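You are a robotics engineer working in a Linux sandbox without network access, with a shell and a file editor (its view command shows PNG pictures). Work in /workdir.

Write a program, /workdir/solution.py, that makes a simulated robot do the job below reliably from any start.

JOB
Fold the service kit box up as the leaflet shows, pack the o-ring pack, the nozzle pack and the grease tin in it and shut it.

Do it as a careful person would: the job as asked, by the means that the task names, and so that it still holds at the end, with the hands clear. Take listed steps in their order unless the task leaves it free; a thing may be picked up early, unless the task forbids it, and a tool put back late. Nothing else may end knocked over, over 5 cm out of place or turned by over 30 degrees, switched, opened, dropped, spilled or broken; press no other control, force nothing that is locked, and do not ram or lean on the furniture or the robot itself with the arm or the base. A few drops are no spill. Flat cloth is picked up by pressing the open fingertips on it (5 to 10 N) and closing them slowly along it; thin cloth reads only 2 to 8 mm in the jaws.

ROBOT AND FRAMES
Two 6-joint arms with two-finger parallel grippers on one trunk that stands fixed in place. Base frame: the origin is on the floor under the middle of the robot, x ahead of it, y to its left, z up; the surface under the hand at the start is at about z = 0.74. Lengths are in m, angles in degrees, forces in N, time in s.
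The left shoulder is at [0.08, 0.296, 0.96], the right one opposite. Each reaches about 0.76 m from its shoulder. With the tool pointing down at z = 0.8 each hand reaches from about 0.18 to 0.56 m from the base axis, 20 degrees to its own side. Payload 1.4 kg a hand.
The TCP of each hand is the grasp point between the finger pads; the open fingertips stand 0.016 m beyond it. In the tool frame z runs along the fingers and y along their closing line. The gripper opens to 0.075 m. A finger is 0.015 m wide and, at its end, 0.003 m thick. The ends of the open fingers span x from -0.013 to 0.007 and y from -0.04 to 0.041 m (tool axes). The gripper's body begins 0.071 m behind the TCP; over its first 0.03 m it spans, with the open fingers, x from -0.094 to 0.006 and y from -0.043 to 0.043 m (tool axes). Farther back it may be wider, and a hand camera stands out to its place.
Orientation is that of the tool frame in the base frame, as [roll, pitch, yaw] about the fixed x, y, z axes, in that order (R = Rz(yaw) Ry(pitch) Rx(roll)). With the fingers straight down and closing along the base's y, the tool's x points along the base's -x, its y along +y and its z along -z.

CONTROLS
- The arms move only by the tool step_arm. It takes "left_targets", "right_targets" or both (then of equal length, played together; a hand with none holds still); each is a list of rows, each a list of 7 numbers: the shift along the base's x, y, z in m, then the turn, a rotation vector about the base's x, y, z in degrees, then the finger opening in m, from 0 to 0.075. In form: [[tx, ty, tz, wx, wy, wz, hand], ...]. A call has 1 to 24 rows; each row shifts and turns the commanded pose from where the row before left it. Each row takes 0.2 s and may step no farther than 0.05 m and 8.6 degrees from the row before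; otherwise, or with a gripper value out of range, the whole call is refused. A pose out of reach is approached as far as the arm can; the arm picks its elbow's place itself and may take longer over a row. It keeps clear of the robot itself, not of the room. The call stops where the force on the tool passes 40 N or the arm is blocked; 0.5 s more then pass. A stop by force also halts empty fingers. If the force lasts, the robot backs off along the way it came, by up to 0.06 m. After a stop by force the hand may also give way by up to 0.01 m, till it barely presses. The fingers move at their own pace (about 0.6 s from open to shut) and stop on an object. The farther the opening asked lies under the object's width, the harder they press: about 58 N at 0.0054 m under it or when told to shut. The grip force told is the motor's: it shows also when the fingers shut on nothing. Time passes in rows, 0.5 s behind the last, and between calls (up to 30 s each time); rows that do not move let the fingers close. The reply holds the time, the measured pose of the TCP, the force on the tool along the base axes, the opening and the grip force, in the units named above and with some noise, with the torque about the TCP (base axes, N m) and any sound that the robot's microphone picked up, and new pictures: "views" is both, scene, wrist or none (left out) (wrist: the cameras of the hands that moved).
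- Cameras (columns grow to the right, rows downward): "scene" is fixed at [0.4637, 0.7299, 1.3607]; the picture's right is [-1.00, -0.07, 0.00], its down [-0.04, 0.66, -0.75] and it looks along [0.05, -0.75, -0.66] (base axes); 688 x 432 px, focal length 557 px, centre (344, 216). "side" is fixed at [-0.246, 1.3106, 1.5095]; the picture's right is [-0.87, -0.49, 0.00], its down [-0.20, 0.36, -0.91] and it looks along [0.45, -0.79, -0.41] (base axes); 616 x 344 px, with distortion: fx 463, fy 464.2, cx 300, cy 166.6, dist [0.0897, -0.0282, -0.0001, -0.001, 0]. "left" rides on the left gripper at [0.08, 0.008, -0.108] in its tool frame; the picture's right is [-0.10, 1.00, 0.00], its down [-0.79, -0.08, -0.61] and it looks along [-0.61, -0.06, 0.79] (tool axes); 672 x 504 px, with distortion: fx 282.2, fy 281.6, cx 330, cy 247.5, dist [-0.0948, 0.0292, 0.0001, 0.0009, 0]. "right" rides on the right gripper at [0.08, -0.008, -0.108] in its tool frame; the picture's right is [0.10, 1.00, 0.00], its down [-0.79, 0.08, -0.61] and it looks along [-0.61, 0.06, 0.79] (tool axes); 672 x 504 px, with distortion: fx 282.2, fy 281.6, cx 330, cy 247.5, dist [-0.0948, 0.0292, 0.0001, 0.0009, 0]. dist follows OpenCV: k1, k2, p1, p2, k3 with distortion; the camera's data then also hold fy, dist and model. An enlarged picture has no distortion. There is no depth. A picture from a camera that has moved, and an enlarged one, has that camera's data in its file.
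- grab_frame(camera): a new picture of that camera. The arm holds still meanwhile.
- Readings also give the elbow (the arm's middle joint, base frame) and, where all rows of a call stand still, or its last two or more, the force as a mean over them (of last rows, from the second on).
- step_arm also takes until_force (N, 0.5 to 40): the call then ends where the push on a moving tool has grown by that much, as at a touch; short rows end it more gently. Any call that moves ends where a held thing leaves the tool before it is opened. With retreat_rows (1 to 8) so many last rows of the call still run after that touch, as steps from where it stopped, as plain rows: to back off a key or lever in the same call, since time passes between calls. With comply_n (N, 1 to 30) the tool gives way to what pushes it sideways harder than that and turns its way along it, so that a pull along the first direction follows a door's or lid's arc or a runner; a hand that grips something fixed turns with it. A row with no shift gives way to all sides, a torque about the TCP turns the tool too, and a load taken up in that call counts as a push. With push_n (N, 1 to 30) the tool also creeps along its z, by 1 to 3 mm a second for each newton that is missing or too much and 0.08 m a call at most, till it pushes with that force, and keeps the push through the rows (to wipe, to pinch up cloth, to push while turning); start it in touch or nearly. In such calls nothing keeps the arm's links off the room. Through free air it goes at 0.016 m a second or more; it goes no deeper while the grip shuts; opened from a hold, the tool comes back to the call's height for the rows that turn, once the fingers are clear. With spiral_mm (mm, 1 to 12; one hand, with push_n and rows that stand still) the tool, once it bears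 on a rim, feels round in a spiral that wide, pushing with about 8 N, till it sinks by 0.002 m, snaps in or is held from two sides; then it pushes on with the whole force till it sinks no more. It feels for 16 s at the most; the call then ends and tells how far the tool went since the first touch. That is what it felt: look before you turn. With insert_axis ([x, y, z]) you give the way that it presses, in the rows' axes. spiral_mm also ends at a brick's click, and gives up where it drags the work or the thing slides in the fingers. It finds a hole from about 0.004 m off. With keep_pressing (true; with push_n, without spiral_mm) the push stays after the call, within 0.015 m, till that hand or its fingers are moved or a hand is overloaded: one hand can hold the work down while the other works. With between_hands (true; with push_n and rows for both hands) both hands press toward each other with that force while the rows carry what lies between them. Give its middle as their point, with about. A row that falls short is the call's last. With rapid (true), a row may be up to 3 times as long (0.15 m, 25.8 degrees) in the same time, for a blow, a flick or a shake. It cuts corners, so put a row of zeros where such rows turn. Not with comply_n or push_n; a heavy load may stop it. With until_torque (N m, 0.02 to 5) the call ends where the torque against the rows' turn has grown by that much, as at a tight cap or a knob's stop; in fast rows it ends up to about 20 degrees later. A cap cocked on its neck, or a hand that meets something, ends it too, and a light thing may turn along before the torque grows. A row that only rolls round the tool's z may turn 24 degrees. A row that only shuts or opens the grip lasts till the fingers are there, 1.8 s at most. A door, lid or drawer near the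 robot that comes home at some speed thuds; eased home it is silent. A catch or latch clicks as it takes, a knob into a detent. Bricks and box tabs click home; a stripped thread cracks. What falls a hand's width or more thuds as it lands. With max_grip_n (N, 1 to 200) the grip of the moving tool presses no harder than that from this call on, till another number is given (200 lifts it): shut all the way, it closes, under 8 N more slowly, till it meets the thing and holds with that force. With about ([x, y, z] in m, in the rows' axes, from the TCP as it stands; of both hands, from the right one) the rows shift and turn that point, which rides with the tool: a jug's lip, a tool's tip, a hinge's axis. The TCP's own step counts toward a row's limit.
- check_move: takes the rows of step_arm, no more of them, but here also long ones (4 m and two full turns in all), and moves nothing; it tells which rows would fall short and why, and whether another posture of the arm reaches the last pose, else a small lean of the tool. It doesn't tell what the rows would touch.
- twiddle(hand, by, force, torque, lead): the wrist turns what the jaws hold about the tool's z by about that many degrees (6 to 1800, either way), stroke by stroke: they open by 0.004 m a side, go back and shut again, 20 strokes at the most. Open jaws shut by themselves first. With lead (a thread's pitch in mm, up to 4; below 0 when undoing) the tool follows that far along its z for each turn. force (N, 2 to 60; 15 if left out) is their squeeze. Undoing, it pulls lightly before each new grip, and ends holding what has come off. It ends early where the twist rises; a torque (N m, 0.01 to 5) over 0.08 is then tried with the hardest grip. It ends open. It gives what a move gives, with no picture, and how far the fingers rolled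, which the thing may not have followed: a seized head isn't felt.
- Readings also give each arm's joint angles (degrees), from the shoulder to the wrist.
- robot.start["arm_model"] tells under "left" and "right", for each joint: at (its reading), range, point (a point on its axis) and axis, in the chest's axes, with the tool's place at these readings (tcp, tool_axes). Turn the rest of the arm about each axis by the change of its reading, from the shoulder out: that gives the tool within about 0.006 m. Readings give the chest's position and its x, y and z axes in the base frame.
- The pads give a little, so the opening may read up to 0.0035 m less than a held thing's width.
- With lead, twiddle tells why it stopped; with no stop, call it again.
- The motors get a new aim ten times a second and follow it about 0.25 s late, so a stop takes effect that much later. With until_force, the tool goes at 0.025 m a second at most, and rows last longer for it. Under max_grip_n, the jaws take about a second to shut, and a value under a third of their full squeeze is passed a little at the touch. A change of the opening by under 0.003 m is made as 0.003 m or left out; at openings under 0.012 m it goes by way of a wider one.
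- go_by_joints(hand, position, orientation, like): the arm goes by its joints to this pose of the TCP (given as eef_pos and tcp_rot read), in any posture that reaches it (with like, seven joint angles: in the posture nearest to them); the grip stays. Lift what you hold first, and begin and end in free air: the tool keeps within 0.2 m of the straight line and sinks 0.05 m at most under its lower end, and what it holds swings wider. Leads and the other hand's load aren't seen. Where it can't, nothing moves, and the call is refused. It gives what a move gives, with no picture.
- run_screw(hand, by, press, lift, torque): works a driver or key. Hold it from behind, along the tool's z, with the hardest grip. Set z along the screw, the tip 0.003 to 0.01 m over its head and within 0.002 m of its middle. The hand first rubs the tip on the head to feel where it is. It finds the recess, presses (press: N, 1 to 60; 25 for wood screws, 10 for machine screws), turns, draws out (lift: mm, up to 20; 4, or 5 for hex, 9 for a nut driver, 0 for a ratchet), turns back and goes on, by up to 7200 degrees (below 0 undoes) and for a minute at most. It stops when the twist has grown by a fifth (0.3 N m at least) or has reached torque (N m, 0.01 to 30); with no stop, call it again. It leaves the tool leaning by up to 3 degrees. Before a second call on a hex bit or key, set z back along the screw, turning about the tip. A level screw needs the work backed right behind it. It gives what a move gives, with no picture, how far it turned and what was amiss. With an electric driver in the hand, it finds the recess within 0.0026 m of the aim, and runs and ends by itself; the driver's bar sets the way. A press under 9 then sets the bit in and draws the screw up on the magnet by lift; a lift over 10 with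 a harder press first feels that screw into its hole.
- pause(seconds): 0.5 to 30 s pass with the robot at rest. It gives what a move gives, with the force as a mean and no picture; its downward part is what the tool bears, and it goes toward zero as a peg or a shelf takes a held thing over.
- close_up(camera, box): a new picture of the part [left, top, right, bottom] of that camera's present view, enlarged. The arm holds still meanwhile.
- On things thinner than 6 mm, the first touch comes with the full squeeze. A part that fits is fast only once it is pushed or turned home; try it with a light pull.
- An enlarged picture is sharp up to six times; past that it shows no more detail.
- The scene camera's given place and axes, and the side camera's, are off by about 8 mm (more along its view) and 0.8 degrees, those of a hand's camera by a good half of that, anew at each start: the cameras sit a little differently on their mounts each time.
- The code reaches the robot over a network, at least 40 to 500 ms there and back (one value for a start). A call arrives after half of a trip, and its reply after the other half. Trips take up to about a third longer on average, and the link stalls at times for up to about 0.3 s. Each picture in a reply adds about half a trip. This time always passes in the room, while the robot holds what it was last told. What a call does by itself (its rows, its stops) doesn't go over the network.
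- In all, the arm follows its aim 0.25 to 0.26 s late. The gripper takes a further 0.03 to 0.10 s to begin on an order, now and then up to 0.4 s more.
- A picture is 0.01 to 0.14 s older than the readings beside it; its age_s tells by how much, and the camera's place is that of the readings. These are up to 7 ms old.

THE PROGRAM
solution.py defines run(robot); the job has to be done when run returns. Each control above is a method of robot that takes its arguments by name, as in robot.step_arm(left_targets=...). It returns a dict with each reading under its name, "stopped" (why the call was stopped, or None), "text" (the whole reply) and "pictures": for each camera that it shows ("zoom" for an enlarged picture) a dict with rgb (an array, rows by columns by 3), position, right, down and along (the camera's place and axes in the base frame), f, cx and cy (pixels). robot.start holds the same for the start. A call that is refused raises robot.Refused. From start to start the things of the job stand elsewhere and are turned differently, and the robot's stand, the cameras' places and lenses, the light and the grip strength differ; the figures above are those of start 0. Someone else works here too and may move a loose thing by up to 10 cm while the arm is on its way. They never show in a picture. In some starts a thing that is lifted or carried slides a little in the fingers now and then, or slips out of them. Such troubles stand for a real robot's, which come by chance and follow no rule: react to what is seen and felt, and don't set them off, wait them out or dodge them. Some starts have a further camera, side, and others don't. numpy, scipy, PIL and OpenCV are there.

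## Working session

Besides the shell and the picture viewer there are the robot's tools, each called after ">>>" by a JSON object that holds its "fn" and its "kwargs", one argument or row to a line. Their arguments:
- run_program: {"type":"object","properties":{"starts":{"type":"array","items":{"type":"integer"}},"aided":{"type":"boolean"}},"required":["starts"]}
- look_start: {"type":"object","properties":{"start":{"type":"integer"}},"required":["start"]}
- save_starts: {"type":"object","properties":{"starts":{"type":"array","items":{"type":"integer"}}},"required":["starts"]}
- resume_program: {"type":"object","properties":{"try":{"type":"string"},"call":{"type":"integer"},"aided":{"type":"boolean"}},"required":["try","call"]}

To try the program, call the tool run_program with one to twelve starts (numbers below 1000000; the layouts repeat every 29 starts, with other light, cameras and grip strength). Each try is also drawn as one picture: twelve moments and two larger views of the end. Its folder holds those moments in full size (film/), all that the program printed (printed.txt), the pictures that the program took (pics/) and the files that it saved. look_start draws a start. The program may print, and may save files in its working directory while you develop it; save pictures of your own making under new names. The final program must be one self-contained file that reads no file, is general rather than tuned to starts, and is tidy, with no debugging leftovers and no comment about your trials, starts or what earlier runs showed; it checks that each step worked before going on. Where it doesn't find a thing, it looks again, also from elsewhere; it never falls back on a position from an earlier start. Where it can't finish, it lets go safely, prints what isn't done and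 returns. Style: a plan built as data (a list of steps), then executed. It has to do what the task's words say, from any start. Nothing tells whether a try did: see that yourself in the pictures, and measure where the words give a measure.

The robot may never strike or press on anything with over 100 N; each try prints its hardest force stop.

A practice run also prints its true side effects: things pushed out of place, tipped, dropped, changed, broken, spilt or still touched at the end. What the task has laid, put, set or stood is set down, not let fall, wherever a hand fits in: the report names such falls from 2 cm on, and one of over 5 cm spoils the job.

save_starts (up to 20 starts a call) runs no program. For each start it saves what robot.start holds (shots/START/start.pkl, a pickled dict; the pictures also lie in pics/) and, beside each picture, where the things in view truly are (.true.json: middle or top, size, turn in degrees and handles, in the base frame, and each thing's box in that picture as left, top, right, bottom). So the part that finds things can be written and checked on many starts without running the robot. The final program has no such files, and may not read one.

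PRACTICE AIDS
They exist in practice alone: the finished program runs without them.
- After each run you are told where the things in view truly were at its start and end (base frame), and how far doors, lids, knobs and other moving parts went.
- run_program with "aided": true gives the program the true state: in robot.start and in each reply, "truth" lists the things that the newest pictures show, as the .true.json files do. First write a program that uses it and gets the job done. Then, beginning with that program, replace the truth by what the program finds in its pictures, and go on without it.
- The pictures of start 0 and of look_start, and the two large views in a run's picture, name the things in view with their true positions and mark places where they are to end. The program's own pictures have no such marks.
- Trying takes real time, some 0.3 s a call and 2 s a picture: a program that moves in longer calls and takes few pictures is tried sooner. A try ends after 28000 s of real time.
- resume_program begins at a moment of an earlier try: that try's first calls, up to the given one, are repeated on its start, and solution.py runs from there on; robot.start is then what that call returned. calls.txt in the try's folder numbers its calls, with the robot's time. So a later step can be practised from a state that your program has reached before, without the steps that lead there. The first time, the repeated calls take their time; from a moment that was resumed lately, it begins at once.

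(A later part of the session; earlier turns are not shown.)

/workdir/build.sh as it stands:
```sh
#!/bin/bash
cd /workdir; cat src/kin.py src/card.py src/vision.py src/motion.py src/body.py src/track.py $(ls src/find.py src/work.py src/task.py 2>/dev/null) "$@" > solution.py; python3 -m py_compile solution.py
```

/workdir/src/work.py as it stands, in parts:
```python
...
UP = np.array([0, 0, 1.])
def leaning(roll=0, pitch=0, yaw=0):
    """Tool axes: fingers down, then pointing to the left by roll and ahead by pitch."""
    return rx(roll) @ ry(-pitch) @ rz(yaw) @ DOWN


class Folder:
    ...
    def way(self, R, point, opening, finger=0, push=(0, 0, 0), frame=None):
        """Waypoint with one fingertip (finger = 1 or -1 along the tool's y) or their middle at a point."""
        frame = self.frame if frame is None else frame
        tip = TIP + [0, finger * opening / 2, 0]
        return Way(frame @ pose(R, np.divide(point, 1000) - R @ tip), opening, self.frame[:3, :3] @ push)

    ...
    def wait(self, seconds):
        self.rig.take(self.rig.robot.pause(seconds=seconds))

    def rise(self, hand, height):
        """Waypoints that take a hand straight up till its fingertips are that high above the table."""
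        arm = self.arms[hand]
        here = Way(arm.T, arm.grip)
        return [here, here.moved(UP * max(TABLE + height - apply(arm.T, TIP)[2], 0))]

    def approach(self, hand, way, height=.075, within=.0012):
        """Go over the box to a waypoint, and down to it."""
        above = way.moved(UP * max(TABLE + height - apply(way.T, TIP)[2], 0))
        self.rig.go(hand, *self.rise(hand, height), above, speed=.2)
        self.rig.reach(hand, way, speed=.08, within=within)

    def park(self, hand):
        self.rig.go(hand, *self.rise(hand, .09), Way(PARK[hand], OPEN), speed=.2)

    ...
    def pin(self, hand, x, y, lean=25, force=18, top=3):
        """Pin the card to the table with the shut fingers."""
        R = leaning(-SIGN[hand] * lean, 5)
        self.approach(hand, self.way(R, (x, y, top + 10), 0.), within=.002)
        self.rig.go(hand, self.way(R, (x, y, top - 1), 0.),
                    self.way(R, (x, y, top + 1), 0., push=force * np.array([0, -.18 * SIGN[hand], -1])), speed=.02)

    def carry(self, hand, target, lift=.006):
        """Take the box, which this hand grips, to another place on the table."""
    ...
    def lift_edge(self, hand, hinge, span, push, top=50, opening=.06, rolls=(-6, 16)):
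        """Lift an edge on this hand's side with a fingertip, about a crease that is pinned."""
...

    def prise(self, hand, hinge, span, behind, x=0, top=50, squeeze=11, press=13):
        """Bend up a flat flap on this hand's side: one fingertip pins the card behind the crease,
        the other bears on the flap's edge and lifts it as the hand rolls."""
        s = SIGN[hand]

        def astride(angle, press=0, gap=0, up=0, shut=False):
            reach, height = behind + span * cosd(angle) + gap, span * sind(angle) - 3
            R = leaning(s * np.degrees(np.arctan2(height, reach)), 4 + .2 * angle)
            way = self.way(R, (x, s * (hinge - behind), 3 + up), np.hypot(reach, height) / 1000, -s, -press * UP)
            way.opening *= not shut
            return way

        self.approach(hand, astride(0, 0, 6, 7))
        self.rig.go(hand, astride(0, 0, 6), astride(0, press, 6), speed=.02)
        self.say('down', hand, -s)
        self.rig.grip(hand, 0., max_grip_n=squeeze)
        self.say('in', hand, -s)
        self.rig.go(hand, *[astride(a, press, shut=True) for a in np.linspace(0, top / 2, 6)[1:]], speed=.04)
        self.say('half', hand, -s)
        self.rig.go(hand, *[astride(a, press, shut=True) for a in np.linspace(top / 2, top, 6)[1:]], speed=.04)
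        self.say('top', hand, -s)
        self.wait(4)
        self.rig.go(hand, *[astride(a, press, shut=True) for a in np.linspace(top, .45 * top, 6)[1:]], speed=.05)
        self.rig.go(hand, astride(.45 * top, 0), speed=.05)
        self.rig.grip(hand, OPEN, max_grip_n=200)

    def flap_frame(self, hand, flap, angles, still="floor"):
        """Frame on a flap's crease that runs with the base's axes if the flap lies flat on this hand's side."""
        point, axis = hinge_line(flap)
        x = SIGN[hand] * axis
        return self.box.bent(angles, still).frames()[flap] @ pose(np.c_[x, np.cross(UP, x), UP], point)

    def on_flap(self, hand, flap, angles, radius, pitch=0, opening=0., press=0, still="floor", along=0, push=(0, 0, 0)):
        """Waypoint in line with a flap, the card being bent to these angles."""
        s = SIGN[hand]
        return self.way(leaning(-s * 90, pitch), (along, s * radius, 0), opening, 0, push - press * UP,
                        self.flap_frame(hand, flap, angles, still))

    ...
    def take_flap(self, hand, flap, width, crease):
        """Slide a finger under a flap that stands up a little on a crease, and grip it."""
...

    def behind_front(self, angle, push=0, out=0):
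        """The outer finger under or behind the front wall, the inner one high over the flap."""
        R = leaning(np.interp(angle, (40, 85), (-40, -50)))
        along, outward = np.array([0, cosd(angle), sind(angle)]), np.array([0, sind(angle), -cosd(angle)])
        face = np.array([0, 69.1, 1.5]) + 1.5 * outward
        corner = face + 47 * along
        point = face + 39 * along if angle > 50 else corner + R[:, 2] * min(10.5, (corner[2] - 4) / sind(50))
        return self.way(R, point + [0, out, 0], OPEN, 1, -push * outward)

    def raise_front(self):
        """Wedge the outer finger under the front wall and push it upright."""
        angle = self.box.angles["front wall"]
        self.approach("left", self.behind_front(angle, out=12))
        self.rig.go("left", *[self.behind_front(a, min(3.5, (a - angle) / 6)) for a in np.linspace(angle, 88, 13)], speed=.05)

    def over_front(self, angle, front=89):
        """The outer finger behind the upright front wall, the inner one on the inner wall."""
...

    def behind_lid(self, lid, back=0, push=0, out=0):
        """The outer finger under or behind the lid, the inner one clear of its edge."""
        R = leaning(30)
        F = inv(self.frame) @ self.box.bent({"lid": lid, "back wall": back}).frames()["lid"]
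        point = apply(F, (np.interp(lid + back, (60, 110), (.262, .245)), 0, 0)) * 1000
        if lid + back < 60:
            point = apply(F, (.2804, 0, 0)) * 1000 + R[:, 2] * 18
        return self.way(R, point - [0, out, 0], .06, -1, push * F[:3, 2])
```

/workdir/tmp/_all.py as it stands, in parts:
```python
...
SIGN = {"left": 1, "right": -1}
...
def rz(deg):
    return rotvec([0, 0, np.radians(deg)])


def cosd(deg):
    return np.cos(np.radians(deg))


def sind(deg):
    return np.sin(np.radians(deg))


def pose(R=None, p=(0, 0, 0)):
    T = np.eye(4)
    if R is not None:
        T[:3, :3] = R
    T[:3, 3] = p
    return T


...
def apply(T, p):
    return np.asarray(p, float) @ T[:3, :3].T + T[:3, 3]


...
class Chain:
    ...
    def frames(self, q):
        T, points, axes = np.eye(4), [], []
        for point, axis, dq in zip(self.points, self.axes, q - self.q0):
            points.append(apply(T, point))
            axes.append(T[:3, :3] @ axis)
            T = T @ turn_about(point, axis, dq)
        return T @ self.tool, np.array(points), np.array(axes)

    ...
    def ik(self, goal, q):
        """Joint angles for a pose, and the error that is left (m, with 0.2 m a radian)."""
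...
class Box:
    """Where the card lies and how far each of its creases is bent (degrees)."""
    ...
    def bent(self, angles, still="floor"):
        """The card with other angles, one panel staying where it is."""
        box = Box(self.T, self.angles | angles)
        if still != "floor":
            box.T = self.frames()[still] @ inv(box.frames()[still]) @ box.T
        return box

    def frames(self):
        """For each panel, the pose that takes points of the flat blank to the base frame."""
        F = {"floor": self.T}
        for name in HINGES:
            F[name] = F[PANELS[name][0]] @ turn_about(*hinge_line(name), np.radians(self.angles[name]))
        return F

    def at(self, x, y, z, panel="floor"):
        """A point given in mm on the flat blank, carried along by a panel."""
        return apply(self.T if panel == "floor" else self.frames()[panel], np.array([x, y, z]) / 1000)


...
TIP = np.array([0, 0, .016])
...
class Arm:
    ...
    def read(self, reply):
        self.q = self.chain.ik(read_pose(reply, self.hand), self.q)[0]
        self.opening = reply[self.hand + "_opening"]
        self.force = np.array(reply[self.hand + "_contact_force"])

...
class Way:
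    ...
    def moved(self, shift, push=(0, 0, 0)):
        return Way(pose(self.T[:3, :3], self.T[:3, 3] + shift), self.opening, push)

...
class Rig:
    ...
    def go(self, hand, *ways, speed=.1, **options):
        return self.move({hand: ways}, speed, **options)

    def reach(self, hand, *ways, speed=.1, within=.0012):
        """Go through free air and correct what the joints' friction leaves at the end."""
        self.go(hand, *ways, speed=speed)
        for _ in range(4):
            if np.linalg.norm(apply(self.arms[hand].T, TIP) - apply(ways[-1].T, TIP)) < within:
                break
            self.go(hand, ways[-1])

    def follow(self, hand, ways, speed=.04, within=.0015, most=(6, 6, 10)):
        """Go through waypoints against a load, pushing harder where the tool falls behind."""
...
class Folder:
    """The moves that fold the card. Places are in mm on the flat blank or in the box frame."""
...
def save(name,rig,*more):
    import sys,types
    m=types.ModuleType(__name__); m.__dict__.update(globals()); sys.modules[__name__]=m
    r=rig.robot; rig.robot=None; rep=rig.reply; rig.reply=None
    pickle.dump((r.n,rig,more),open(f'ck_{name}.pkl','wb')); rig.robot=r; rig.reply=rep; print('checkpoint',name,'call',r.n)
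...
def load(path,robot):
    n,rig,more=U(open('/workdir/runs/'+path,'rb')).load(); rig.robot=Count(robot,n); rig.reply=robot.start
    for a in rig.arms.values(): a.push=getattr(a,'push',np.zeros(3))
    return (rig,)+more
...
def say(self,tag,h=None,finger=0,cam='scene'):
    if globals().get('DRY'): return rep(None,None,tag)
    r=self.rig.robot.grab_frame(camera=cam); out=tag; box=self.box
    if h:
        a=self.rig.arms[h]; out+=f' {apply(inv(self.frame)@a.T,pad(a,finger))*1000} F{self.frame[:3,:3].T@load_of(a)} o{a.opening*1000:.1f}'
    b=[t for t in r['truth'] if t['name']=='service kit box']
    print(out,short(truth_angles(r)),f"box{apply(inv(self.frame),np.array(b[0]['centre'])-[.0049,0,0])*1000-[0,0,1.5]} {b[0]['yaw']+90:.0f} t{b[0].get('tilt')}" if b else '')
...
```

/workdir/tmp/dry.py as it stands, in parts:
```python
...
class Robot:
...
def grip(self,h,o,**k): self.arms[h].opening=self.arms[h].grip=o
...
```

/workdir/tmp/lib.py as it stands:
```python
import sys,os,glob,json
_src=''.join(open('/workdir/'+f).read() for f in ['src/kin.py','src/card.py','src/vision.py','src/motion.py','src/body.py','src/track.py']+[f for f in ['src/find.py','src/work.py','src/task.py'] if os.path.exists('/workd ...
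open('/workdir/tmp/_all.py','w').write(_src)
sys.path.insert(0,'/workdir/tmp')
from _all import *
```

View /workdir/tmp/leaflet.png

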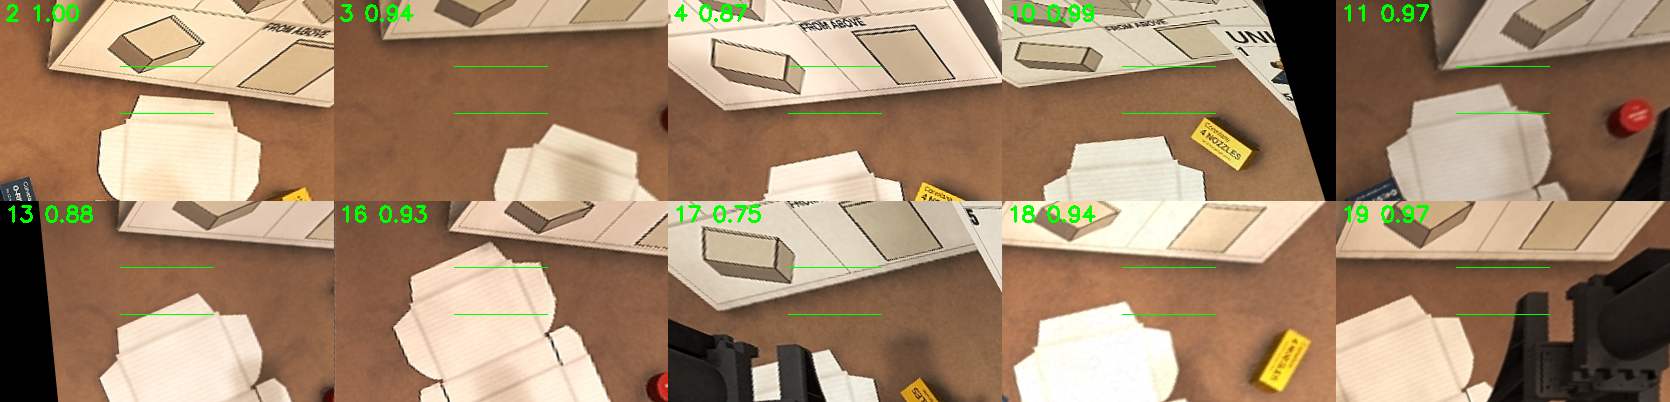

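View /workdir/runs/047_start2/pics/488_scene.png

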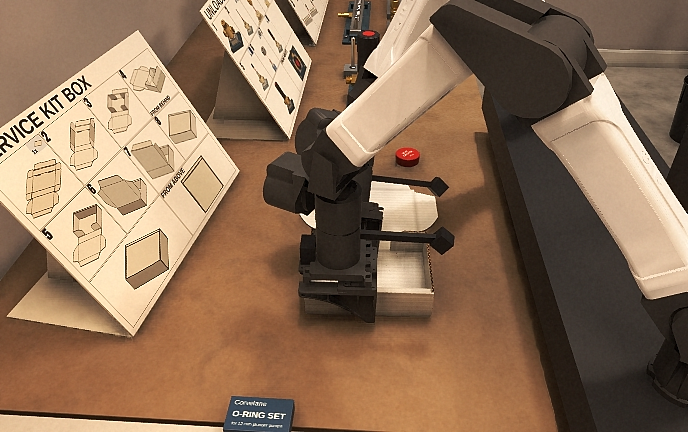

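View /workdir/start0/pics/000_side.png

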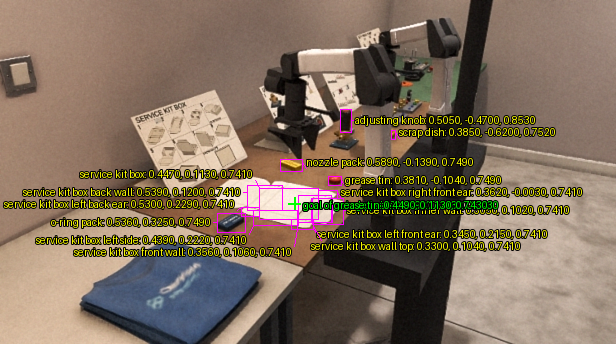

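```bash
cd /workdir; cat runs/048_start2/printed.txt | cut -c1-220; cat runs/047_start2/printed.txt | cut -c1-220; ls runs; python3 -c "
import json
for t in json.load(open('shots/2/pics/000_scene.true.json')) if True else []:
    print(t)
" 2>&1 | cut -c1-330 | head -40; ls shots/2 shots/2/pics
```

```text
pin [-18.  -98.4   0.7] F[ -0.1  -2.9 -17.5] o0.0 RBE=89 LBE=89 RS=89 LS=89 IW=96 WT=83 FW=89 box[ 0.   0.  -0.5] -88 t0
in [  -0.6 -277.6    0.4] F[ 0.1  6.4 -2.1] o40.7 RBE=88 LBE=89 RS=89 LS=89 IW=96 WT=83 box[ 0.   0.  -0.5] -88 t0
top [   0.4 -244.6   98.9] F[-0.4  5.3 -2.6] o40.7 T=3 RBE=88 L=36 LBE=89 RS=89 LS=89 IW=96 WT=83 box[ 0.   0.  -0.5] -88 t0
lifted RBE=88 LBE=89 L=12 RS=89 LS=89 IW=96 WT=83 box[ 0.   0.  -0.5] -88 t0
pin [-3.6 66.6 47. ] F[ -0.2  -2.5 -15. ] o0.0 WT=83 FW=89 IW=96 RFE=90 L=12 RS=89 LS=89 RBE=88 box[-1.   1.   0.5] -88 t0
look box[377.1  51. ] -88.3 FW=89 WT=83 IW=96 L=12 LS=89 LFE=94 LBE=90 RS=89 RFE=90 RBE=88
lid60 [   1.3 -188.3  130.7] F[-0.3  1.4  0. ] o60.3 WT=83 FW=90 IW=96 RFE=91 L=44 RS=89 LS=89 RBE=88 box[ 0.  -0.   1.5] -88 t1
lid100 [ -1.7 -90.1 134.7] F[-0.1  1.1 -0.9] o60.3 WT=83 FW=89 IW=96 RFE=90 L=91 RS=89 LS=89 RBE=88 box[ 0.  -0.  -0.5] -88 t0
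lid139 [ -2.1 -15.6  91.2] F[ 0.   1.3 -2.7] o60.3 WT=83 FW=89 IW=96 RFE=90 L=132 RS=89 LS=89 RBE=90 LBE=90 box[ 0.  -0.  -0.5] -88 t0
held 20 [ -2.1 -15.2  91.3] F[ 0.5  1.3 -1.8] o60.3 WT=83 FW=89 IW=96 RFE=90 L=132 RS=89 LS=89 RBE=90 LBE=90 box[ 0.  -0.  -0.5] -88 t0
rest WT=83 FW=90 IW=96 RFE=90 L=76 RS=89 LS=89 RBE=89 box[ 0.  -0.  -0.5] -88 t0
held 60 [ -3.6 -12.7  90.4] F[ 0.9  0.4 -0.7] o60.3 WT=83 FW=89 IW=96 RFE=90 L=131 RS=89 LS=89 RBE=91 LBE=91 box[ 0.  -0.  -0.5] -88 t0
rest WT=83 FW=89 IW=96 RFE=90 L=77 RS=89 LS=89 RBE=89 box[ 0.  -0.  -0.5] -88 t0
held 120 [ -3.6 -11.4  90.4] F[ 1.   0.1 -0.4] o60.3 WT=84 FW=89 IW=96 RFE=90 L=130 RS=89 LS=89 RBE=91 LBE=91 box[ 1.   1.  -0.5] -87 t0
rest WT=84 FW=89 IW=96 RFE=90 L=77 RS=89 LS=89 RBE=89 box[ 1.   1.  -0.5] -87 t0
checkpoint lid call 486
left [  1.4   1.8   2.3   6.2 -12.    7.2]
left [  2.1   1.2   2.5   4.1 -15.    4.5]
right [ 33.8  40.6  51.8 222.  -72.5  26.8]
right [-4.6  8.  -0.9 41.7 46.5  3.5]
look box[378.1  50. ] -88.3 FW=89 WT=83 IW=96 LS=84 LFE=94 LBE=90 RS=89 RFE=90 RBE=89
checkpoint tray call 434
pin [-18.2 -99.1   0.8] F[  0.1  -2.8 -17.3] o0.0 RBE=89 LBE=89 RS=89 LS=89 IW=96 WT=83 FW=89 box[ 0.   0.  -0.5] -88 t0
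in [   0.5 -277.4    0.7] F[ 0.2  6.3 -1.9] o40.7 RBE=88 LBE=89 RS=89 LS=89 IW=96 WT=83 box[ 0.   0.  -0.5] -88 t0
top [   1.2 -244.4   99. ] F[-0.5  5.3 -2.6] o40.7 T=3 RBE=88 L=36 LBE=89 RS=89 LS=89 IW=96 WT=83 box[ 0.   0.  -0.5] -88 t0
lifted RBE=88 L=12 LBE=89 RS=89 LS=89 IW=96 WT=83 box[ 0.   0.  -0.5] -88 t0
pin [-3.7 66.8 46.9] F[  0.2  -2.4 -14.5] o0.0 WT=83 FW=89 IW=96 RFE=90 L=12 RS=89 LS=89 RBE=88 box[ 0.   0.  -0.5] -88 t0
look box[378.1  50. ] -88.3 FW=89 WT=83 IW=96 L=12 LS=89 LFE=94 LBE=90 RS=89 RFE=90 RBE=88
lid60 [  -0.6 -182.4  133.1] F[ 0.2  0.  -0. ] o60.3 WT=83 FW=90 IW=96 RFE=90 RS=89 LS=89 L=9 RBE=88 LBE=89 box[0.  0.  0.5] -88 t0
lid100 [ -1.9 -86.2 134.2] F[-0.1 -0.3 -0.1] o60.3 WT=83 FW=90 IW=96 RFE=90 RS=89 LS=89 RBE=88 LBE=89 L=9 box[0.  0.  0.5] -88 t0
lid139 [ -2.8 -15.3  83.3] F[-0.2 -0.3  0. ] o60.3 WT=83 FW=90 IW=96 RFE=90 RS=89 LS=89 RBE=88 LBE=89 L=9 box[0.  0.  0.5] -88 t0
held 20 [  2.8 -15.   90.3] F[-0.2  1.1 -1.4] o60.3 WT=83 FW=90 IW=96 RFE=90 RS=89 LS=89 LBE=89 RBE=88 L=9 box[-1.   0.   0.5] -88 t0
rest WT=83 FW=89 IW=96 RFE=90 RS=89 LS=89 RBE=88 L=9 LBE=89 box[-1.   0.   0.5] -88 t0
held 60 [  0.9 -11.   83. ] F[ 0.1 -1.4  2.2] o60.3 WT=83 FW=89 IW=96 RFE=90 RS=89 LS=89 LBE=88 RBE=88 L=9 box[-2.   0.1  0.5] -88 t0
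rest WT=83 FW=89 IW=96 RFE=90 RS=89 LS=89 RBE=88 L=9 LBE=88 box[-2.   0.1  0.5] -88 t0
held 120 [ 3.  -9.6 82.4] F[-0.1 -1.9  3.1] o60.3 WT=83 FW=89 IW=96 RFE=90 RS=89 LS=89 LBE=88 RBE=88 L=10 box[-3.   0.1  0.5] -88 t0
rest WT=83 FW=89 IW=96 RFE=90 RS=89 LS=89 RBE=88 L=10 LBE=88 box[-3.   0.1  0.5] -88 t0
checkpoint lid call 486
002_start0
003_start0
004_start0
005_start0
005_start2
006_start2
006_start7
007_start0
008_start0
009_start2
010_start2
011_start2
012_start2
013_start2
014_start2
015_start2
016_start2
017_start2
018_start2
019_start2
020_start2
021_start2
022_start2
023_start2
024_start2
025_start2
026_start2
027_start2
028_start2
029_start2
030_start2
031_start2
032_start2
033_start2
034_start2
035_start2
036_start2
037_start2
038_start2
039_start2
040_start2
041_start2
042_start2
043_start2
044_start2
045_start2
046_start2
047_start2
048_start2
time_s
things
shots/2:
pics
start.pkl

shots/2/pics:
000_left.json
000_left.png
000_left.true.json
000_right.json
000_right.png
000_right.true.json
000_scene.json
000_scene.png
000_scene.true.json
000_side.json
000_side.png
000_side.true.json
```

```bash
cd /workdir/tmp; cat > w2.py <<'E'
import sys; sys.argv=['x']
from dry import *
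rig,box=A.load('047_start2/ck_tray.pkl',Robot()); f=A.Folder(rig,box); arm=rig.arms['right']
print(np.degrees(arm.chain.limits).T)
def on_wing(box,hand,angle,back,tilt=0,r=28,X=210):
    s=SIGN[hand]; F=box.bent({hand+' wing':angle,'back wall':back}).frames()[hand+' wing']
    z=np.array([-cosd(tilt),-s*sind(tilt),0]); x=np.array([sind(tilt),-s*cosd(tilt),0]); R=np.c_[x,np.cross(z,x),z]
    return F@pose(R,np.array([X,s*(82+r),1.5])/1000-R@TIP)
def room(T):
    best=None
    for q0 in (arm.q,arm.q+[.5,0,0,0,-1,1.5],arm.q+[.5,0,0,0,1,-1.5]):
        qq,e=arm.chain.ik(T,q0)
        if best is None or e<best[1]-1e-4: best=qq,e
    q,e=best; room=np.degrees(np.minimum(q-arm.chain.limits[:,0],arm.chain.limits[:,1]-q))
    return (f'X{e*1000:.0f}' if e>3e-4 else f'{room.min():.0f}')+f'j{room.argmin()+1}'
for x0,y0,yaw in((.38,.05,-90),(.38,.10,-90),(.42,.10,-90),(.38,.14,-90)):
  b=A.Box(pose(rz(yaw),(x0,y0,.74)))
  for tilt in (0,12):
    for hand,list_ in (('left',((0,25),(20,25),(90,70),(150,60),(150,75),(150,88),(155,80))),('right',((15,54),(25,54),(35,54),(90,54),(150,40),(150,54),(150,70),(150,88)))):
        print(x0,y0,yaw,tilt,hand,' '.join(f'{a}/{k}:'+room(on_wing(b,hand,a,k,tilt)) for a,k in list_))
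E
python3 w2.py
```

```text
[[-148.  -88.    2.  -88.    2. -118.]
 [ 173.  118.  175.   88.  178.  118.]]
0.38 0.05 -90 0 left 0/25:23j5 20/25:23j5 90/70:24j4 150/60:X17j6 150/75:3j6 150/88:10j6 155/80:1j6
0.38 0.05 -90 0 right 15/54:X32j6 25/54:3j6 35/54:14j6 90/54:47j3 150/40:39j5 150/54:55j5 150/70:42j4 150/88:21j4
0.38 0.05 -90 12 left 0/25:X58j4 20/25:0j4 90/70:10j4 150/60:3j6 150/75:9j6 150/88:14j6 155/80:6j6
0.38 0.05 -90 12 right 15/54:3j6 25/54:14j6 35/54:24j6 90/54:49j4 150/40:43j5 150/54:38j4 150/70:25j4 150/88:2j4
0.38 0.1 -90 0 left 0/25:23j5 20/25:24j5 90/70:19j4 150/60:2j6 150/75:9j6 150/88:6j4 155/80:6j6
0.38 0.1 -90 0 right 15/54:2j6 25/54:13j6 35/54:23j6 90/54:52j3 150/40:42j5 150/54:57j5 150/70:41j4 150/88:14j4
0.38 0.1 -90 12 left 0/25:3j4 20/25:14j4 90/70:X22j4 150/60:9j6 150/75:14j6 150/88:14j4 155/80:10j6
0.38 0.1 -90 12 right 15/54:12j6 25/54:22j6 35/54:32j6 90/54:50j4 150/40:43j5 150/54:40j4 150/70:22j4 150/88:X74j4
0.42 0.1 -90 0 left 0/25:23j5 20/25:24j5 90/70:X8j4 150/60:X2j6 150/75:6j6 150/88:X20j4 155/80:2j6
0.42 0.1 -90 0 right 15/54:X15j6 25/54:7j6 35/54:18j6 90/54:59j4 150/40:41j5 150/54:55j4 150/70:36j4 150/88:5j4
0.42 0.1 -90 12 left 0/25:X30j4 20/25:X20j4 90/70:X26j4 150/60:6j6 150/75:10j6 150/88:3j4 155/80:7j6
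0.42 0.1 -90 12 right 15/54:5j6 25/54:16j6 35/54:26j6 90/54:47j4 150/40:43j5 150/54:34j4 150/70:15j4 150/88:X81j3
0.38 0.14 -90 0 left 0/25:25j5 20/25:25j5 90/70:8j4 150/60:7j6 150/75:12j6 150/88:X28j4 155/80:9j6
0.38 0.14 -90 0 right 15/54:8j6 25/54:19j6 35/54:29j6 90/54:58j3 150/40:44j5 150/54:59j5 150/70:39j4 150/88:4j4
0.38 0.14 -90 12 left 0/25:17j4 20/25:23j4 90/70:X25j4 150/60:14j6 150/75:17j6 150/88:X15j3 155/80:14j6
0.38 0.14 -90 12 right 15/54:17j6 25/54:27j6 35/54:36j6 90/54:50j4 150/40:44j5 150/54:41j4 150/70:19j4 150/88:X73j4
```

```bash
cd /workdir; python3 - <<'E'
s=open('src/work.py').read()
i=s.index('    def prise('); j=s.index('    def flap_frame(')
s=s[:i]+s[j:]
i=s.index('    def behind_lid(')
s=s[:i]+'''    def set_wing(self, side, backs, over=150):
        """Take a wing by its end, with the lid raised, and twist it well over.

        backs are the back wall's angles while the wing is square and while it is farthest over.
        """
        s, wing, back = SIGN[side], side + " wing", self.box.angles["back wall"]
        start = max(self.box.angles[wing], 18 if s > 0 else 24)

        def on_wing(angle, back, opening=0., out=0):
            tilt = np.interp(angle, (90, 130), (0, 8)) if s > 0 else 8
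            R = rz(s * tilt) @ np.array([[0, 0, -1], [-s, 0, 0], [0, s, 0]])
            frame = self.box.bent({wing: angle, "back wall": back}).frames()[wing]
            return self.way(R, (209 + out, s * 110, 1.5), opening, frame=frame)

        def along(angles):
            return [on_wing(a, np.interp(a, (start, 90, over), (back, *backs))) for a in angles]

        lag = self.box.bent({wing: self.box.angles[wing]}).at(209, s * 110, 1.5, wing) - apply(on_wing(start, back).T, TIP)
        self.approach("right", on_wing(start, back, .04, 35).moved(lag), .2, .004)
        self.rig.reach("right", on_wing(start, back, .04).moved(lag), within=.002)
        self.say('at', 'right')
        self.rig.grip("right", 0.)
        self.rig.go("right", *along(np.linspace(start, over, 14)))
        self.say('over', 'right')
        self.wait(15)
        self.rig.go("right", *[on_wing(a, np.interp(a, (90, over), (54, backs[1]))) for a in np.linspace(over, 90, 7)[1:]])
        self.rig.grip("right", .03)
        self.rig.go("right", on_wing(90, 54, .03, 35))
        self.box.angles |= {wing: 88, "back wall": 54}

    def bend_tuck(self, over=105):
        """Take the tuck and lower the lid under it, which bends its crease."""
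        back = self.box.angles["back wall"]

        def on_tuck(angle, opening=0., radius=20):
            angles = {"tuck": angle, "back wall": np.interp(angle, (0, 30, over), (back, back - 5, 28))}
            return self.on_flap("right", "tuck", angles, radius, 12, opening)

        angle = self.box.angles["tuck"]
        self.approach("right", on_tuck(angle, .04, 55), .2, .004)
        self.rig.reach("right", on_tuck(angle, .04), within=.002)
        self.say('at', 'right')
        self.rig.grip("right", 0.)
        self.rig.go("right", *[on_tuck(a) for a in np.linspace(angle, over, 10)[1:]])
        self.say('over', 'right')
        self.wait(10)
        self.rig.go("right", *[self.on_flap("right", "tuck", {"tuck": a, "back wall": b}, 20, 12)
                               for a, b in np.linspace((over, 28), (60, back), 6)[1:]])
        self.rig.grip("right", .03)
        self.box.angles["tuck"] = 60
        self.rig.go("right", self.on_flap("right", "tuck", {}, 55, 12, .03))
'''
open('src/work.py','w').write(s)
E
cat > exp/e34.py <<'E'
def run(robot):
    rig,box=load('047_start2/ck_tray.pkl',robot); f=Folder(rig,box)
    f.pin('left',0,0,35); f.say('pin','left')
    f.lift_edge('right',69.1,211.3,6,50,.04,(-8,10)); f.say('lifted'); f.box.angles['back wall']=24; f.look('look')
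    save('raised',rig,f.box)
    f.set_wing('left',(62,84)); f.say('far'); f.look('look')
    f.set_wing('right',(54,58)); f.say('near'); f.look('look')
    save('wings',rig,f.box)
    f.bend_tuck(); f.say('tuck'); f.park('right'); f.park('left'); f.look('look')
    save('tuck',rig,f.box)
E
cd tmp; python3 dry.py exp/e34.py
```

```text
pin 
in 
top 
lifted Traceback (most recent call last):
  File "/workdir/tmp/dry.py", line 50, in <module>
    exec(open('/workdir/'+sys.argv[1]).read(),A.__dict__); A.run(Robot()); rep(None,None,'end'); print('time',A.CLOCK)
                                                           ~~~~~^^^^^^^^^
  File "<string>", line 6, in run
  File "/workdir/tmp/_all.py", line 980, in set_wing
    self.approach("right", on_wing(start, back, .04, 35).moved(lag), .2, .004)
    ~~~~~~~~~~~~~^^^^^^^^^^^^^^^^^^^^^^^^^^^^^^^^^^^^^^^^^^^^^^^^^^^^^^^^^^^^^
  File "/workdir/tmp/_all.py", line 767, in approach
    self.rig.go(hand, *self.rise(hand, height), above, speed=.2)
    ~~~~~~~~~~~^^^^^^^^^^^^^^^^^^^^^^^^^^^^^^^^^^^^^^^^^^^^^^^^^
  File "/workdir/tmp/_all.py", line 426, in go
    return self.move({hand: ways}, speed, **options)
           ~~~~~~~~~^^^^^^^^^^^^^^^^^^^^^^^^^^^^^^^^
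  File "/workdir/tmp/dry.py", line 35, in move
    plans={h:self.arms[h].rows_along(w) for h,w in dense.items()}
             ~~~~~~~~~~~~~~~~~~~~~~~^^^
  File "/workdir/tmp/_all.py", line 350, in rows_along
    aims, side = self.aims_along(steps)
                 ~~~~~~~~~~~~~~~^^^^^^^
  File "/workdir/tmp/_all.py", line 328, in aims_along
    q = self.joints_for(way.T, q)
  File "/workdir/tmp/_all.py", line 312, in joints_for
    raise Unreachable(f"{self.hand} hand at {T[:3, 3].round(3)}, joints {np.degrees(q).round()}")
_all.Unreachable: right hand at [ 0.5 -0.2  0.9], joints [ -5.  59.  43.  88.  22. -35.]
```

```bash
cd /workdir; python3 - <<'E'
s=open('src/work.py').read()
s=s.replace('''on_wing(start, back, .04, 35).moved(lag), .2, .004)''','''on_wing(start, back, .04, 50).moved(lag), .12, .004)''')
s=s.replace('''self.rig.go("right", on_wing(90, 54, .03, 35))''','''self.rig.go("right", on_wing(90, 54, .03, 85))''')
s=s.replace('''on_tuck(angle, .04, 55), .2, .004)''','''on_tuck(angle, .04, 55), .12, .004)''')
open('src/work.py','w').write(s)
E
cd tmp; python3 dry.py exp/e34.py 2>&1 | tail -22
```

```text
                                                           ~~~~~^^^^^^^^^
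  File "<string>", line 7, in run
  File "/workdir/tmp/_all.py", line 980, in set_wing
    self.approach("right", on_wing(start, back, .04, 50).moved(lag), .12, .004)
    ~~~~~~~~~~~~~^^^^^^^^^^^^^^^^^^^^^^^^^^^^^^^^^^^^^^^^^^^^^^^^^^^^^^^^^^^^^^
  File "/workdir/tmp/_all.py", line 767, in approach
    self.rig.go(hand, *self.rise(hand, height), above, speed=.2)
    ~~~~~~~~~~~^^^^^^^^^^^^^^^^^^^^^^^^^^^^^^^^^^^^^^^^^^^^^^^^^
  File "/workdir/tmp/_all.py", line 426, in go
    return self.move({hand: ways}, speed, **options)
           ~~~~~~~~~^^^^^^^^^^^^^^^^^^^^^^^^^^^^^^^^
  File "/workdir/tmp/dry.py", line 35, in move
    plans={h:self.arms[h].rows_along(w) for h,w in dense.items()}
             ~~~~~~~~~~~~~~~~~~~~~~~^^^
  File "/workdir/tmp/_all.py", line 350, in rows_along
    aims, side = self.aims_along(steps)
                 ~~~~~~~~~~~~~~~^^^^^^^
  File "/workdir/tmp/_all.py", line 328, in aims_along
    q = self.joints_for(way.T, q)
  File "/workdir/tmp/_all.py", line 312, in joints_for
    raise Unreachable(f"{self.hand} hand at {T[:3, 3].round(3)}, joints {np.degrees(q).round()}")
_all.Unreachable: right hand at [ 0.3 -0.1  0.9], joints [  25.  -14.  136.   37.   61. -117.]
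```

```bash
cd /workdir; python3 - <<'E'
s=open('src/work.py').read()
s=s.replace('''on_wing(start, back, .04, 50).moved(lag), .12, .004)''','''on_wing(start + 14, back, .04, 50).moved(lag), .12, .004)''')
open('src/work.py','w').write(s)
E
cd tmp; python3 dry.py exp/e34.py 2>&1 | tail -22
```

```text
                                                           ~~~~~^^^^^^^^^
  File "<string>", line 7, in run
  File "/workdir/tmp/_all.py", line 981, in set_wing
    self.rig.reach("right", on_wing(start, back, .04).moved(lag), within=.002)
    ~~~~~~~~~~~~~~^^^^^^^^^^^^^^^^^^^^^^^^^^^^^^^^^^^^^^^^^^^^^^^^^^^^^^^^^^^^
  File "/workdir/tmp/_all.py", line 430, in reach
    self.go(hand, *ways, speed=speed)
    ~~~~~~~^^^^^^^^^^^^^^^^^^^^^^^^^^
  File "/workdir/tmp/_all.py", line 426, in go
    return self.move({hand: ways}, speed, **options)
           ~~~~~~~~~^^^^^^^^^^^^^^^^^^^^^^^^^^^^^^^^
  File "/workdir/tmp/dry.py", line 35, in move
    plans={h:self.arms[h].rows_along(w) for h,w in dense.items()}
             ~~~~~~~~~~~~~~~~~~~~~~~^^^
  File "/workdir/tmp/_all.py", line 350, in rows_along
    aims, side = self.aims_along(steps)
                 ~~~~~~~~~~~~~~~^^^^^^^
  File "/workdir/tmp/_all.py", line 328, in aims_along
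    q = self.joints_for(way.T, q)
  File "/workdir/tmp/_all.py", line 312, in joints_for
    raise Unreachable(f"{self.hand} hand at {T[:3, 3].round(3)}, joints {np.degrees(q).round()}")
_all.Unreachable: right hand at [ 0.3 -0.1  0.9], joints [  36.  -16.  152.   17.   67. -116.]
```

```bash
cd /workdir; python3 - <<'E'
s=open('src/work.py').read()
s=s.replace('''    def behind_front(self''','''    def roll_front(self, over=112):
        """Raise the front wall, grip its flap right down to the upper crease and bend that."""
        radius = self.take_flap("left", "inner wall", 42.9, "front wall")
        angles = np.linspace(self.box.angles["front wall"], 85, 7)[1:]
        self.rig.go("left", *[self.on_flap("left", "inner wall", {"front wall": a}, radius, 0, 0., 1) for a in angles], speed=.06)

        def on_top(angle, press=0, opening=0.):
            return self.on_flap("left", "wall top", {"front wall": max(85 - angle, 3), "wall top": angle}, 2.5, 0, opening, press)

        self.rig.grip("left", .014)
        self.rig.reach("left", on_top(0, 0, .014), speed=.04)
        self.rig.grip("left", 0.)
        self.rig.go("left", *[on_top(a, min(a / 4, 5)) for a in np.linspace(0, 82, 11)[1:]], speed=.05)
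        self.park("right")
        self.rig.go("left", *[on_top(a, 5) for a in np.linspace(82, over, 6)[1:]], speed=.05)
        self.wait(15)
        self.rig.go("left", *[on_top(a, 2) for a in np.linspace(over, 70, 7)[1:]], speed=.06)
        self.rig.grip("left", .03)
        self.rig.go("left", *self.rise("left", .09))
        self.box.angles |= {"front wall": 12, "wall top": 62}

    def lock_front(self):
        """Fold the inner wall down over the ears and pinch its tabs into the floor's slots."""
        self.raise_front()
        self.rig.go("left", self.over_front(48), speed=.03)
        self.rig.follow("left", [self.over_front(a) for a in (55, 70, 85, 95, 105, 115, 130, 145, 160, 172)], .03)
        self.rig.grip("left", .023)
        self.rig.go("left", self.way(leaning(), (0, 71, 8), .023, 1, -UP), speed=.02)
        self.rig.grip("left", 0.)
        self.rig.grip("left", .03)
        self.box.angles |= {"front wall": 89, "wall top": 83, "inner wall": 96}

    def behind_front(self''')
open('src/work.py','w').write(s)
E
cat > exp/e35.py <<'E'
def run(robot):
    rig,box=load('032_start2/ck_turned.pkl',robot); f=Folder(rig,box)
    import os
    f.box.T=pose(rz(-90),(float(os.environ['X']),float(os.environ['Y']),.74))
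    f.pin('right',0,0); f.say('pin','right')
    f.lift_edge('left',69.1,94.7,9); f.say('lifted'); f.box.angles['front wall']=22
    f.pin('right',0,-25,35); f.roll_front(); f.say('rolled'); f.pin('right',0,-25,35); f.lock_front(); f.say('locked'); f.park('right')
    f.pin('left',0,0,35); f.say('pin','left')
    f.lift_edge('right',69.1,211.3,6,50,.04,(-8,10)); f.say('lifted'); f.box.angles['back wall']=24; f.look('look')
    f.set_wing('left',(62,80)); f.say('far'); f.look('look')
    f.set_wing('right',(54,58)); f.say('near'); f.look('look')
    f.bend_tuck(); f.say('tuck'); f.park('right'); f.park('left'); f.look('look')
E
cd tmp; for xy in "0.38 0.10" "0.37 0.11" "0.36 0.10"; do set -- $xy; echo $xy; X=$1 Y=$2 python3 dry.py exp/e35.py 2>&1 | grep -v '^ ' | tail -22 | tr '\n' ';'; echo; done
```

```text
0.38 0.10
pin ;in ;top arms=21(f-/rail);lifted ;rolled ;locked ;pin ;in ;top ;lifted ;at ;over joint right=11(6);far ;at ;over ;near ;at ;Traceback (most recent call last):;_all.Unreachable: right hand at [ 0.4 -0.1  0.8], joints [ 44.  57.  60.  86. 126.  45.];
0.37 0.11
pin ;in ;top arms=21(f-/rail);lifted ;rolled ;locked ;pin ;in ;top ;lifted ;at ;over ;far ;at ;over ;near ;at ;Traceback (most recent call last):;_all.Unreachable: right hand at [ 0.4 -0.1  0.8], joints [ 45.  58.  59.  88. 125.  47.];
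0.36 0.10
pin ;in ;top arms=21(f-/rail);lifted ;rolled ;locked ;pin ;in ;top ;lifted ;at ;over ;far ;at ;over ;near ;at ;Traceback (most recent call last):;_all.Unreachable: right hand at [ 0.4 -0.1  0.8], joints [ 45.  54.  67.  84. 125.  47.];
```

```bash
cd /workdir; sed -i 's/angles, radius, 12, opening)/angles, radius, 27, opening)/; s/"back wall": b}, 20, 12)/"back wall": b}, 20, 27)/; s/"tuck", {}, 55, 12, .03/"tuck", {}, 55, 27, .03/' src/work.py
cat > exp/e34.py <<'E'
def run(robot):
    rig,box=load('047_start2/ck_tray.pkl',robot); f=Folder(rig,box)
    f.approach('left',f.way(leaning(),(0,65.6,25),.035)); rig.grip('left',0.); f.carry('left',pose(rz(-90),(.37,.11,.74)),.003); rig.grip('left',.035); f.look('look')
    f.pin('left',0,0,35); f.say('pin','left')
    f.lift_edge('right',69.1,211.3,6,50,.04,(-8,10)); f.say('lifted'); f.box.angles['back wall']=24; f.look('look')
    save('raised',rig,f.box)
    f.set_wing('left',(62,80)); f.say('far'); f.look('look')
    f.set_wing('right',(54,58)); f.say('near'); f.look('look')
    save('wings',rig,f.box)
    f.bend_tuck(); f.say('tuck'); f.park('right'); f.park('left'); f.look('look')
    save('tuck',rig,f.box)
E
cd tmp; python3 dry.py exp/e34.py 2>&1 | grep -v '^ ' | tail -22 | tr '\n' ';'; cd ..; ./build.sh exp/dev.py exp/e34.py
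```

```text
pin ;in ;top ;lifted ;at ;over ;far ;at ;over ;near ;at ;over ;tuck joint right=12(4);end joint right=12(4);time 96.80000000000007;
```

>>> {"fn": "resume_program", "kwargs": {
  "try": "047_start2",
  "call": 434,
  "aided": true
}}

```text
start 2: the program crashed; ended at 902 s after 38 calls; force stops 0; side effects: kit mailer is still touched; kit mailer left dust is still touched; kit nozzles is still touched; picture: runs/049_start2/film.png
truly, at the start (base frame, m): service kit box middle [0.372, -0.001, 0.741], turned -94.0 degrees; o-ring pack middle [0.488, 0.232, 0.749], turned -163.0 degrees; service kit box inside top [0.374, -0.001, 0.743], turned -94.0 degrees; nozzle pack middle [0.469, -0.18, 0.749], turned 25.0 degrees; grease tin middle [0.334, -0.26, 0.749], turned -130.0 degrees; service kit box right front ear middle [0.27, -0.103, 0.741], turned to -0.0 degrees (shut 90.0, open 0.0); service kit box left front ear middle [0.286, 0.115, 0.741], turned to -0.0 degrees (shut 90.0, open 0.0); service kit box right side middle [0.364, -0.11, 0.741], turned to 0.0 degrees (shut 90.0, open 0.0); service kit box left side middle [0.38, 0.108, 0.741], turned to 0.0 degrees (shut 90.0, open 0.0); service kit box front wall middle [0.281, 0.006, 0.741], turned to -0.0 degrees (shut 90.0, open 0.0); service kit box wall top middle [0.255, 0.008, 0.741], turned to -0.0 degrees (shut 90.0, open 0.0); service kit box inner wall middle [0.23, 0.01, 0.741], turned to 0.0 degrees (shut 90.0, open 0.0); service kit box left back ear middle [0.471, 0.101, 0.741], turned to 0.0 degrees (shut 90.0, open 0.0); service kit box right back ear middle [0.455, -0.116, 0.741], turned to 0.0 degrees (shut 90.0, open 0.0); service kit box back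 wall middle [0.464, -0.008, 0.741], turned to -0.0 degrees (shut 90.0, open 0.0); service kit box left lid wing middle [0.56, 0.084, 0.741], turned to 0.0 degrees (shut 90.0, open 0.0)
truly, at the end (base frame, m): service kit box middle [0.374, 0.11, 0.741], turned 180.0 degrees; o-ring pack middle [0.501, 0.298, 0.749], turned 180.0 degrees; service kit box inside top [0.374, 0.108, 0.743], turned 180.0 degrees; nozzle pack middle [0.425, -0.258, 0.749], turned -15.0 degrees; grease tin middle [0.317, -0.298, 0.749], turned -130.0 degrees; service kit box left lid wing middle [0.471, -0.069, 0.761], turned to 16.0 degrees (shut 90.0, open 0.0); service kit box inner wall middle [0.374, 0.172, 0.765], turned to 96.4 degrees (shut 90.0, open 0.0); service kit box front wall middle [0.374, 0.179, 0.764], turned to 89.4 degrees (shut 90.0, open 0.0); service kit box wall top middle [0.374, 0.176, 0.787], turned to 82.6 degrees (shut 90.0, open 0.0); service kit box right side middle [0.287, 0.11, 0.764], turned to 88.8 degrees (shut 90.0, open 0.0); service kit box left side middle [0.461, 0.11, 0.764], turned to 88.8 degrees (shut 90.0, open 0.0); service kit box right back ear middle [0.312, 0.044, 0.764], turned to 88.5 degrees (shut 90.0, open 0.0); service kit box left back ear middle [0.435, 0.043, 0.764], turned to 88.6 degrees (shut 90.0, open 0.0); service kit box back wall middle [0.373, 0.018, 0.741], turned to 0.0 degrees (shut 90.0, open 0.0); service kit box lid flap middle [0.373, -0.146, 0.775], turned to 0.1 degrees (shut 90.0, open 0.0); service kit box lid middle [0.373, -0.067, 0.756], turned to 13.3 degrees (shut 90.0, open 0.0)
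truly, parts that move: service kit box right front ear turns from 90 (shut) to 0 (open) degrees: -0 at the start, -0 to -0 on the way, -0 at the end; service kit box left front ear turns from 90 (shut) to 0 (open) degrees: -0 at the start, -0 to -0 on the way, -0 at the end; service kit box right side turns from 90 (shut) to 0 (open) degrees: 0 at the start, 0 to 88.8 on the way, 88.8 at the end; service kit box left side turns from 90 (shut) to 0 (open) degrees: 0 at the start, 0 to 88.8 on the way, 88.8 at the end; service kit box front wall turns from 90 (shut) to 0 (open) degrees: -0 at the start, -0 to 89.6 on the way, 89.4 at the end; service kit box wall top turns from 90 (shut) to 0 (open) degrees: -0 at the start, -0 to 82.6 on the way, 82.6 at the end; service kit box inner wall turns from 90 (shut) to 0 (open) degrees: 0 at the start, 0 to 98 on the way, 96.4 at the end; service kit box left back ear turns from 90 (shut) to 0 (open) degrees: 0 at the start, 0 to 88.6 on the way, 88.6 at the end
look box[369.1 110. ] -90.0 FW=89 WT=82 IW=96 LS=89 LFE=94 LBE=89 RS=89 RFE=90 RBE=88
pin [-2.3  1.5  1.4] F[ -0.3  -2.9 -17.4] o0.0 IW=96 FW=89 WT=83 RS=89 LS=89 RBE=88 LBE=89 box[ 0.   0.  -0.5] 270 t0
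in [  -0.9 -277.2    0.5] F[ 0.1  5.3 -2.2] o40.5 IW=96 FW=89 WT=83 RS=89 LS=89 RBE=88 LBE=89 box[ 0.   0.  -0.5] 270 t0
top [  -0.1 -194.9  151.7] F[-0.4  1.9 -1.5] o40.0 T=3 IW=96 FW=89 WT=83 RS=89 LS=89 RBE=88 LBE=89 BW=10 L=49 box[ 0.   0.  -0.5] 270 t0
lifted IW=96 FW=89 WT=83 RS=89 LS=89 RBE=88 LBE=89 L=15 box[ 0.   0.  -0.5] 270 t0
look box[369.1 110. ] -90.0 FW=89 WT=83 IW=96 L=15 LS=89 LFE=94 LBE=89 RS=89 RFE=90 RBE=88
checkpoint raised call 463
at [ 109.7 -205.7   29.3] F[ 0.8  0.6 -0.4] o40.0 IW=96 FW=89 WT=83 RS=89 LS=89 RBE=88 LBE=89 L=18 box[ 0.   0.  -0.5] 270 t0
Traceback (most recent call last):
  File "solution.py", line 1187, in run
    f.set_wing('left',(62,80)); f.say('far'); f.look('look')
    ~~~~~~~~~~^^^^^^^^^^^^^^^^
  File "solution.py", line 1016, in set_wing
    self.rig.go("right", *along(np.linspace(start, over, 14)))
    ~~~~~~~~~~~^^^^^^^^^^^^^^^^^^^^^^^^^^^^^^^^^^^^^^^^^^^^^^^
  File "solution.py", line 426, in go
    return self.move({hand: ways}, speed, **options)
           ~~~~~~~~~^^^^^^^^^^^^^^^^^^^^^^^^^^^^^^^^
  File "solution.py", line 404, in move
    plans = {hand: self.arms[hand].rows_along(ways) for hand, ways in paths.items()}
                   ~~~~~~~~~~~~~~~~~~~~~~~~~~^^^^^^
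  File "solution.py", line 350, in rows_along
    aims, side = self.aims_along(steps)
                 ~~~~~~~~~~~~~~~^^^^^^^
  File "solution.py", line 328, in aims_along
    q = self.joints_for(way.T, q)
  File "solution.py", line 312, in joints_for
    raise Unreachable(f"{self.hand} hand at {T[:3, 3].round(3)}, joints {np.degrees(q).round()}")
<run_path>.Unreachable: right hand at [0.4 0.  0.9], joints [ 40.  71.  11.  88.  80. -56.]
```

```bash
cd /workdir/tmp; python3 - <<'E'
s=open('w2.py').read()
s=s[:s.index('for x0,y0,yaw')]+'''
for x0,y0,yaw in((.37,.11,-90),(.35,.12,-90)):
  b=A.Box(pose(rz(yaw),(x0,y0,.74)))
  for tilt in (0,10):
    print(x0,y0,tilt)
    for k in (20,35,50,60,70,80,88):
        print(k,' '.join(f'{a}:{room(on_wing(b,"left",a,k,tilt)):6}' for a in (0,20,45,70,90,110,130,150,158)))
'''
open('w3.py','w').write(s)
E
python3 w3.py
```

```text
[[-148.  -88.    2.  -88.    2. -118.]
 [ 173.  118.  175.   88.  178.  118.]]
0.37 0.11 0
20 0:18j5   20:19j5   45:19j5   70:20j5   90:20j5   110:20j5   130:13j6   150:X29j6  158:X61j6 
35 0:34j5   20:35j5   45:35j5   70:36j5   90:36j5   110:37j5   130:17j6   150:X17j6  158:X49j6 
50 0:40j4   20:40j4   45:41j4   70:45j4   90:49j4   110:41j6   130:22j6   150:0j6    158:X29j6 
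60 0:29j4   20:27j4   45:28j4   70:32j4   90:37j4   110:41j4   130:25j6   150:4j6    158:X15j6 
70 0:11j4   20:X3j4   45:X3j4   70:13j4   90:21j4   110:27j4   130:29j6   150:8j6    158:0j6   
80 0:X22j4  20:X28j4  45:X30j4  70:X23j4  90:X18j3  110:3j4    130:16j4   150:13j6   158:4j6   
88 0:X41j4  20:X49j4  45:X52j4  70:X46j4  90:X39j3  110:X33j4  130:X24j3  150:5j4    158:8j6   
0.37 0.11 10
20 0:18j4   20:21j5   45:25j5   70:28j5   90:30j5   110:31j5   130:23j6   150:8j6    158:1j6   
35 0:24j4   20:25j4   45:33j4   70:44j5   90:46j5   110:40j6   130:24j6   150:6j6    158:X8j6  
50 0:15j4   20:12j4   45:18j4   70:29j4   90:39j4   110:44j6   130:27j6   150:8j6    158:X2j6  
60 0:X30j4  20:X30j4  45:X23j4  70:12j4   90:25j4   110:36j4   130:30j6   150:10j6   158:2j6   
70 0:X35j4  20:X40j4  45:X36j4  70:X22j4  90:X2j4   110:20j4   130:33j4   150:13j6   158:5j6   
80 0:X47j4  20:X59j4  45:X59j4  70:X47j4  90:X42j3  110:X25j3  130:14j4   150:17j6   158:8j6   
88 0:X67j4  20:X77j4  45:X80j4  70:X71j4  90:X62j3  110:X50j4  130:X32j4  150:12j4   158:11j6  
0.35 0.12 0
20 0:19j5   20:19j5   45:20j5   70:20j5   90:21j5   110:21j5   130:19j6   150:X10j6  158:X41j6 
35 0:34j5   20:35j5   45:36j5   70:37j5   90:37j5   110:38j5   130:20j6   150:X4j6   158:X35j6 
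50 0:45j4   20:44j4   45:45j4   70:49j4   90:52j4   110:44j6   130:25j6   150:4j6    158:X18j6 
60 0:34j4   20:32j4   45:33j4   70:36j4   90:40j4   110:44j4   130:28j6   150:7j6    158:X4j6  
70 0:19j4   20:14j4   45:14j4   70:19j4   90:24j4   110:30j4   130:32j6   150:11j6   158:3j6   
80 0:X14j4  20:X20j4  45:X25j4  70:X20j3  90:X11j3  110:9j4    130:18j4   150:15j6   158:7j6   
88 0:X34j4  20:X43j4  45:X46j3  70:X42j4  90:X37j3  110:X34j4  130:X12j4  150:8j4    158:10j6  
0.35 0.12 10
20 0:18j5   20:21j5   45:25j5   70:28j5   90:31j5   110:32j5   130:27j6   150:12j6   158:5j6   
35 0:32j4   20:33j4   45:39j4   70:44j5   90:47j5   110:43j6   130:27j6   150:9j6    158:1j6   
50 0:23j4   20:21j4   45:24j4   70:33j4   90:42j4   110:47j6   130:30j6   150:11j6   158:3j6   
60 0:10j4   20:X7j4   45:5j4    70:18j4   90:28j4   110:38j4   130:33j6   150:13j6   158:5j6   
70 0:X34j4  20:X35j4  45:X30j4  70:X25j3  90:7j4    110:22j4   130:34j4   150:16j6   158:8j6   
80 0:X40j4  20:X53j4  45:X52j4  70:X50j4  90:X42j3  110:X17j4  130:16j4   150:19j6   158:11j6  
88 0:X60j4  20:X71j4  45:X74j4  70:X71j3  90:X61j3  110:X51j3  130:X29j4  150:13j4   158:14j6  
```

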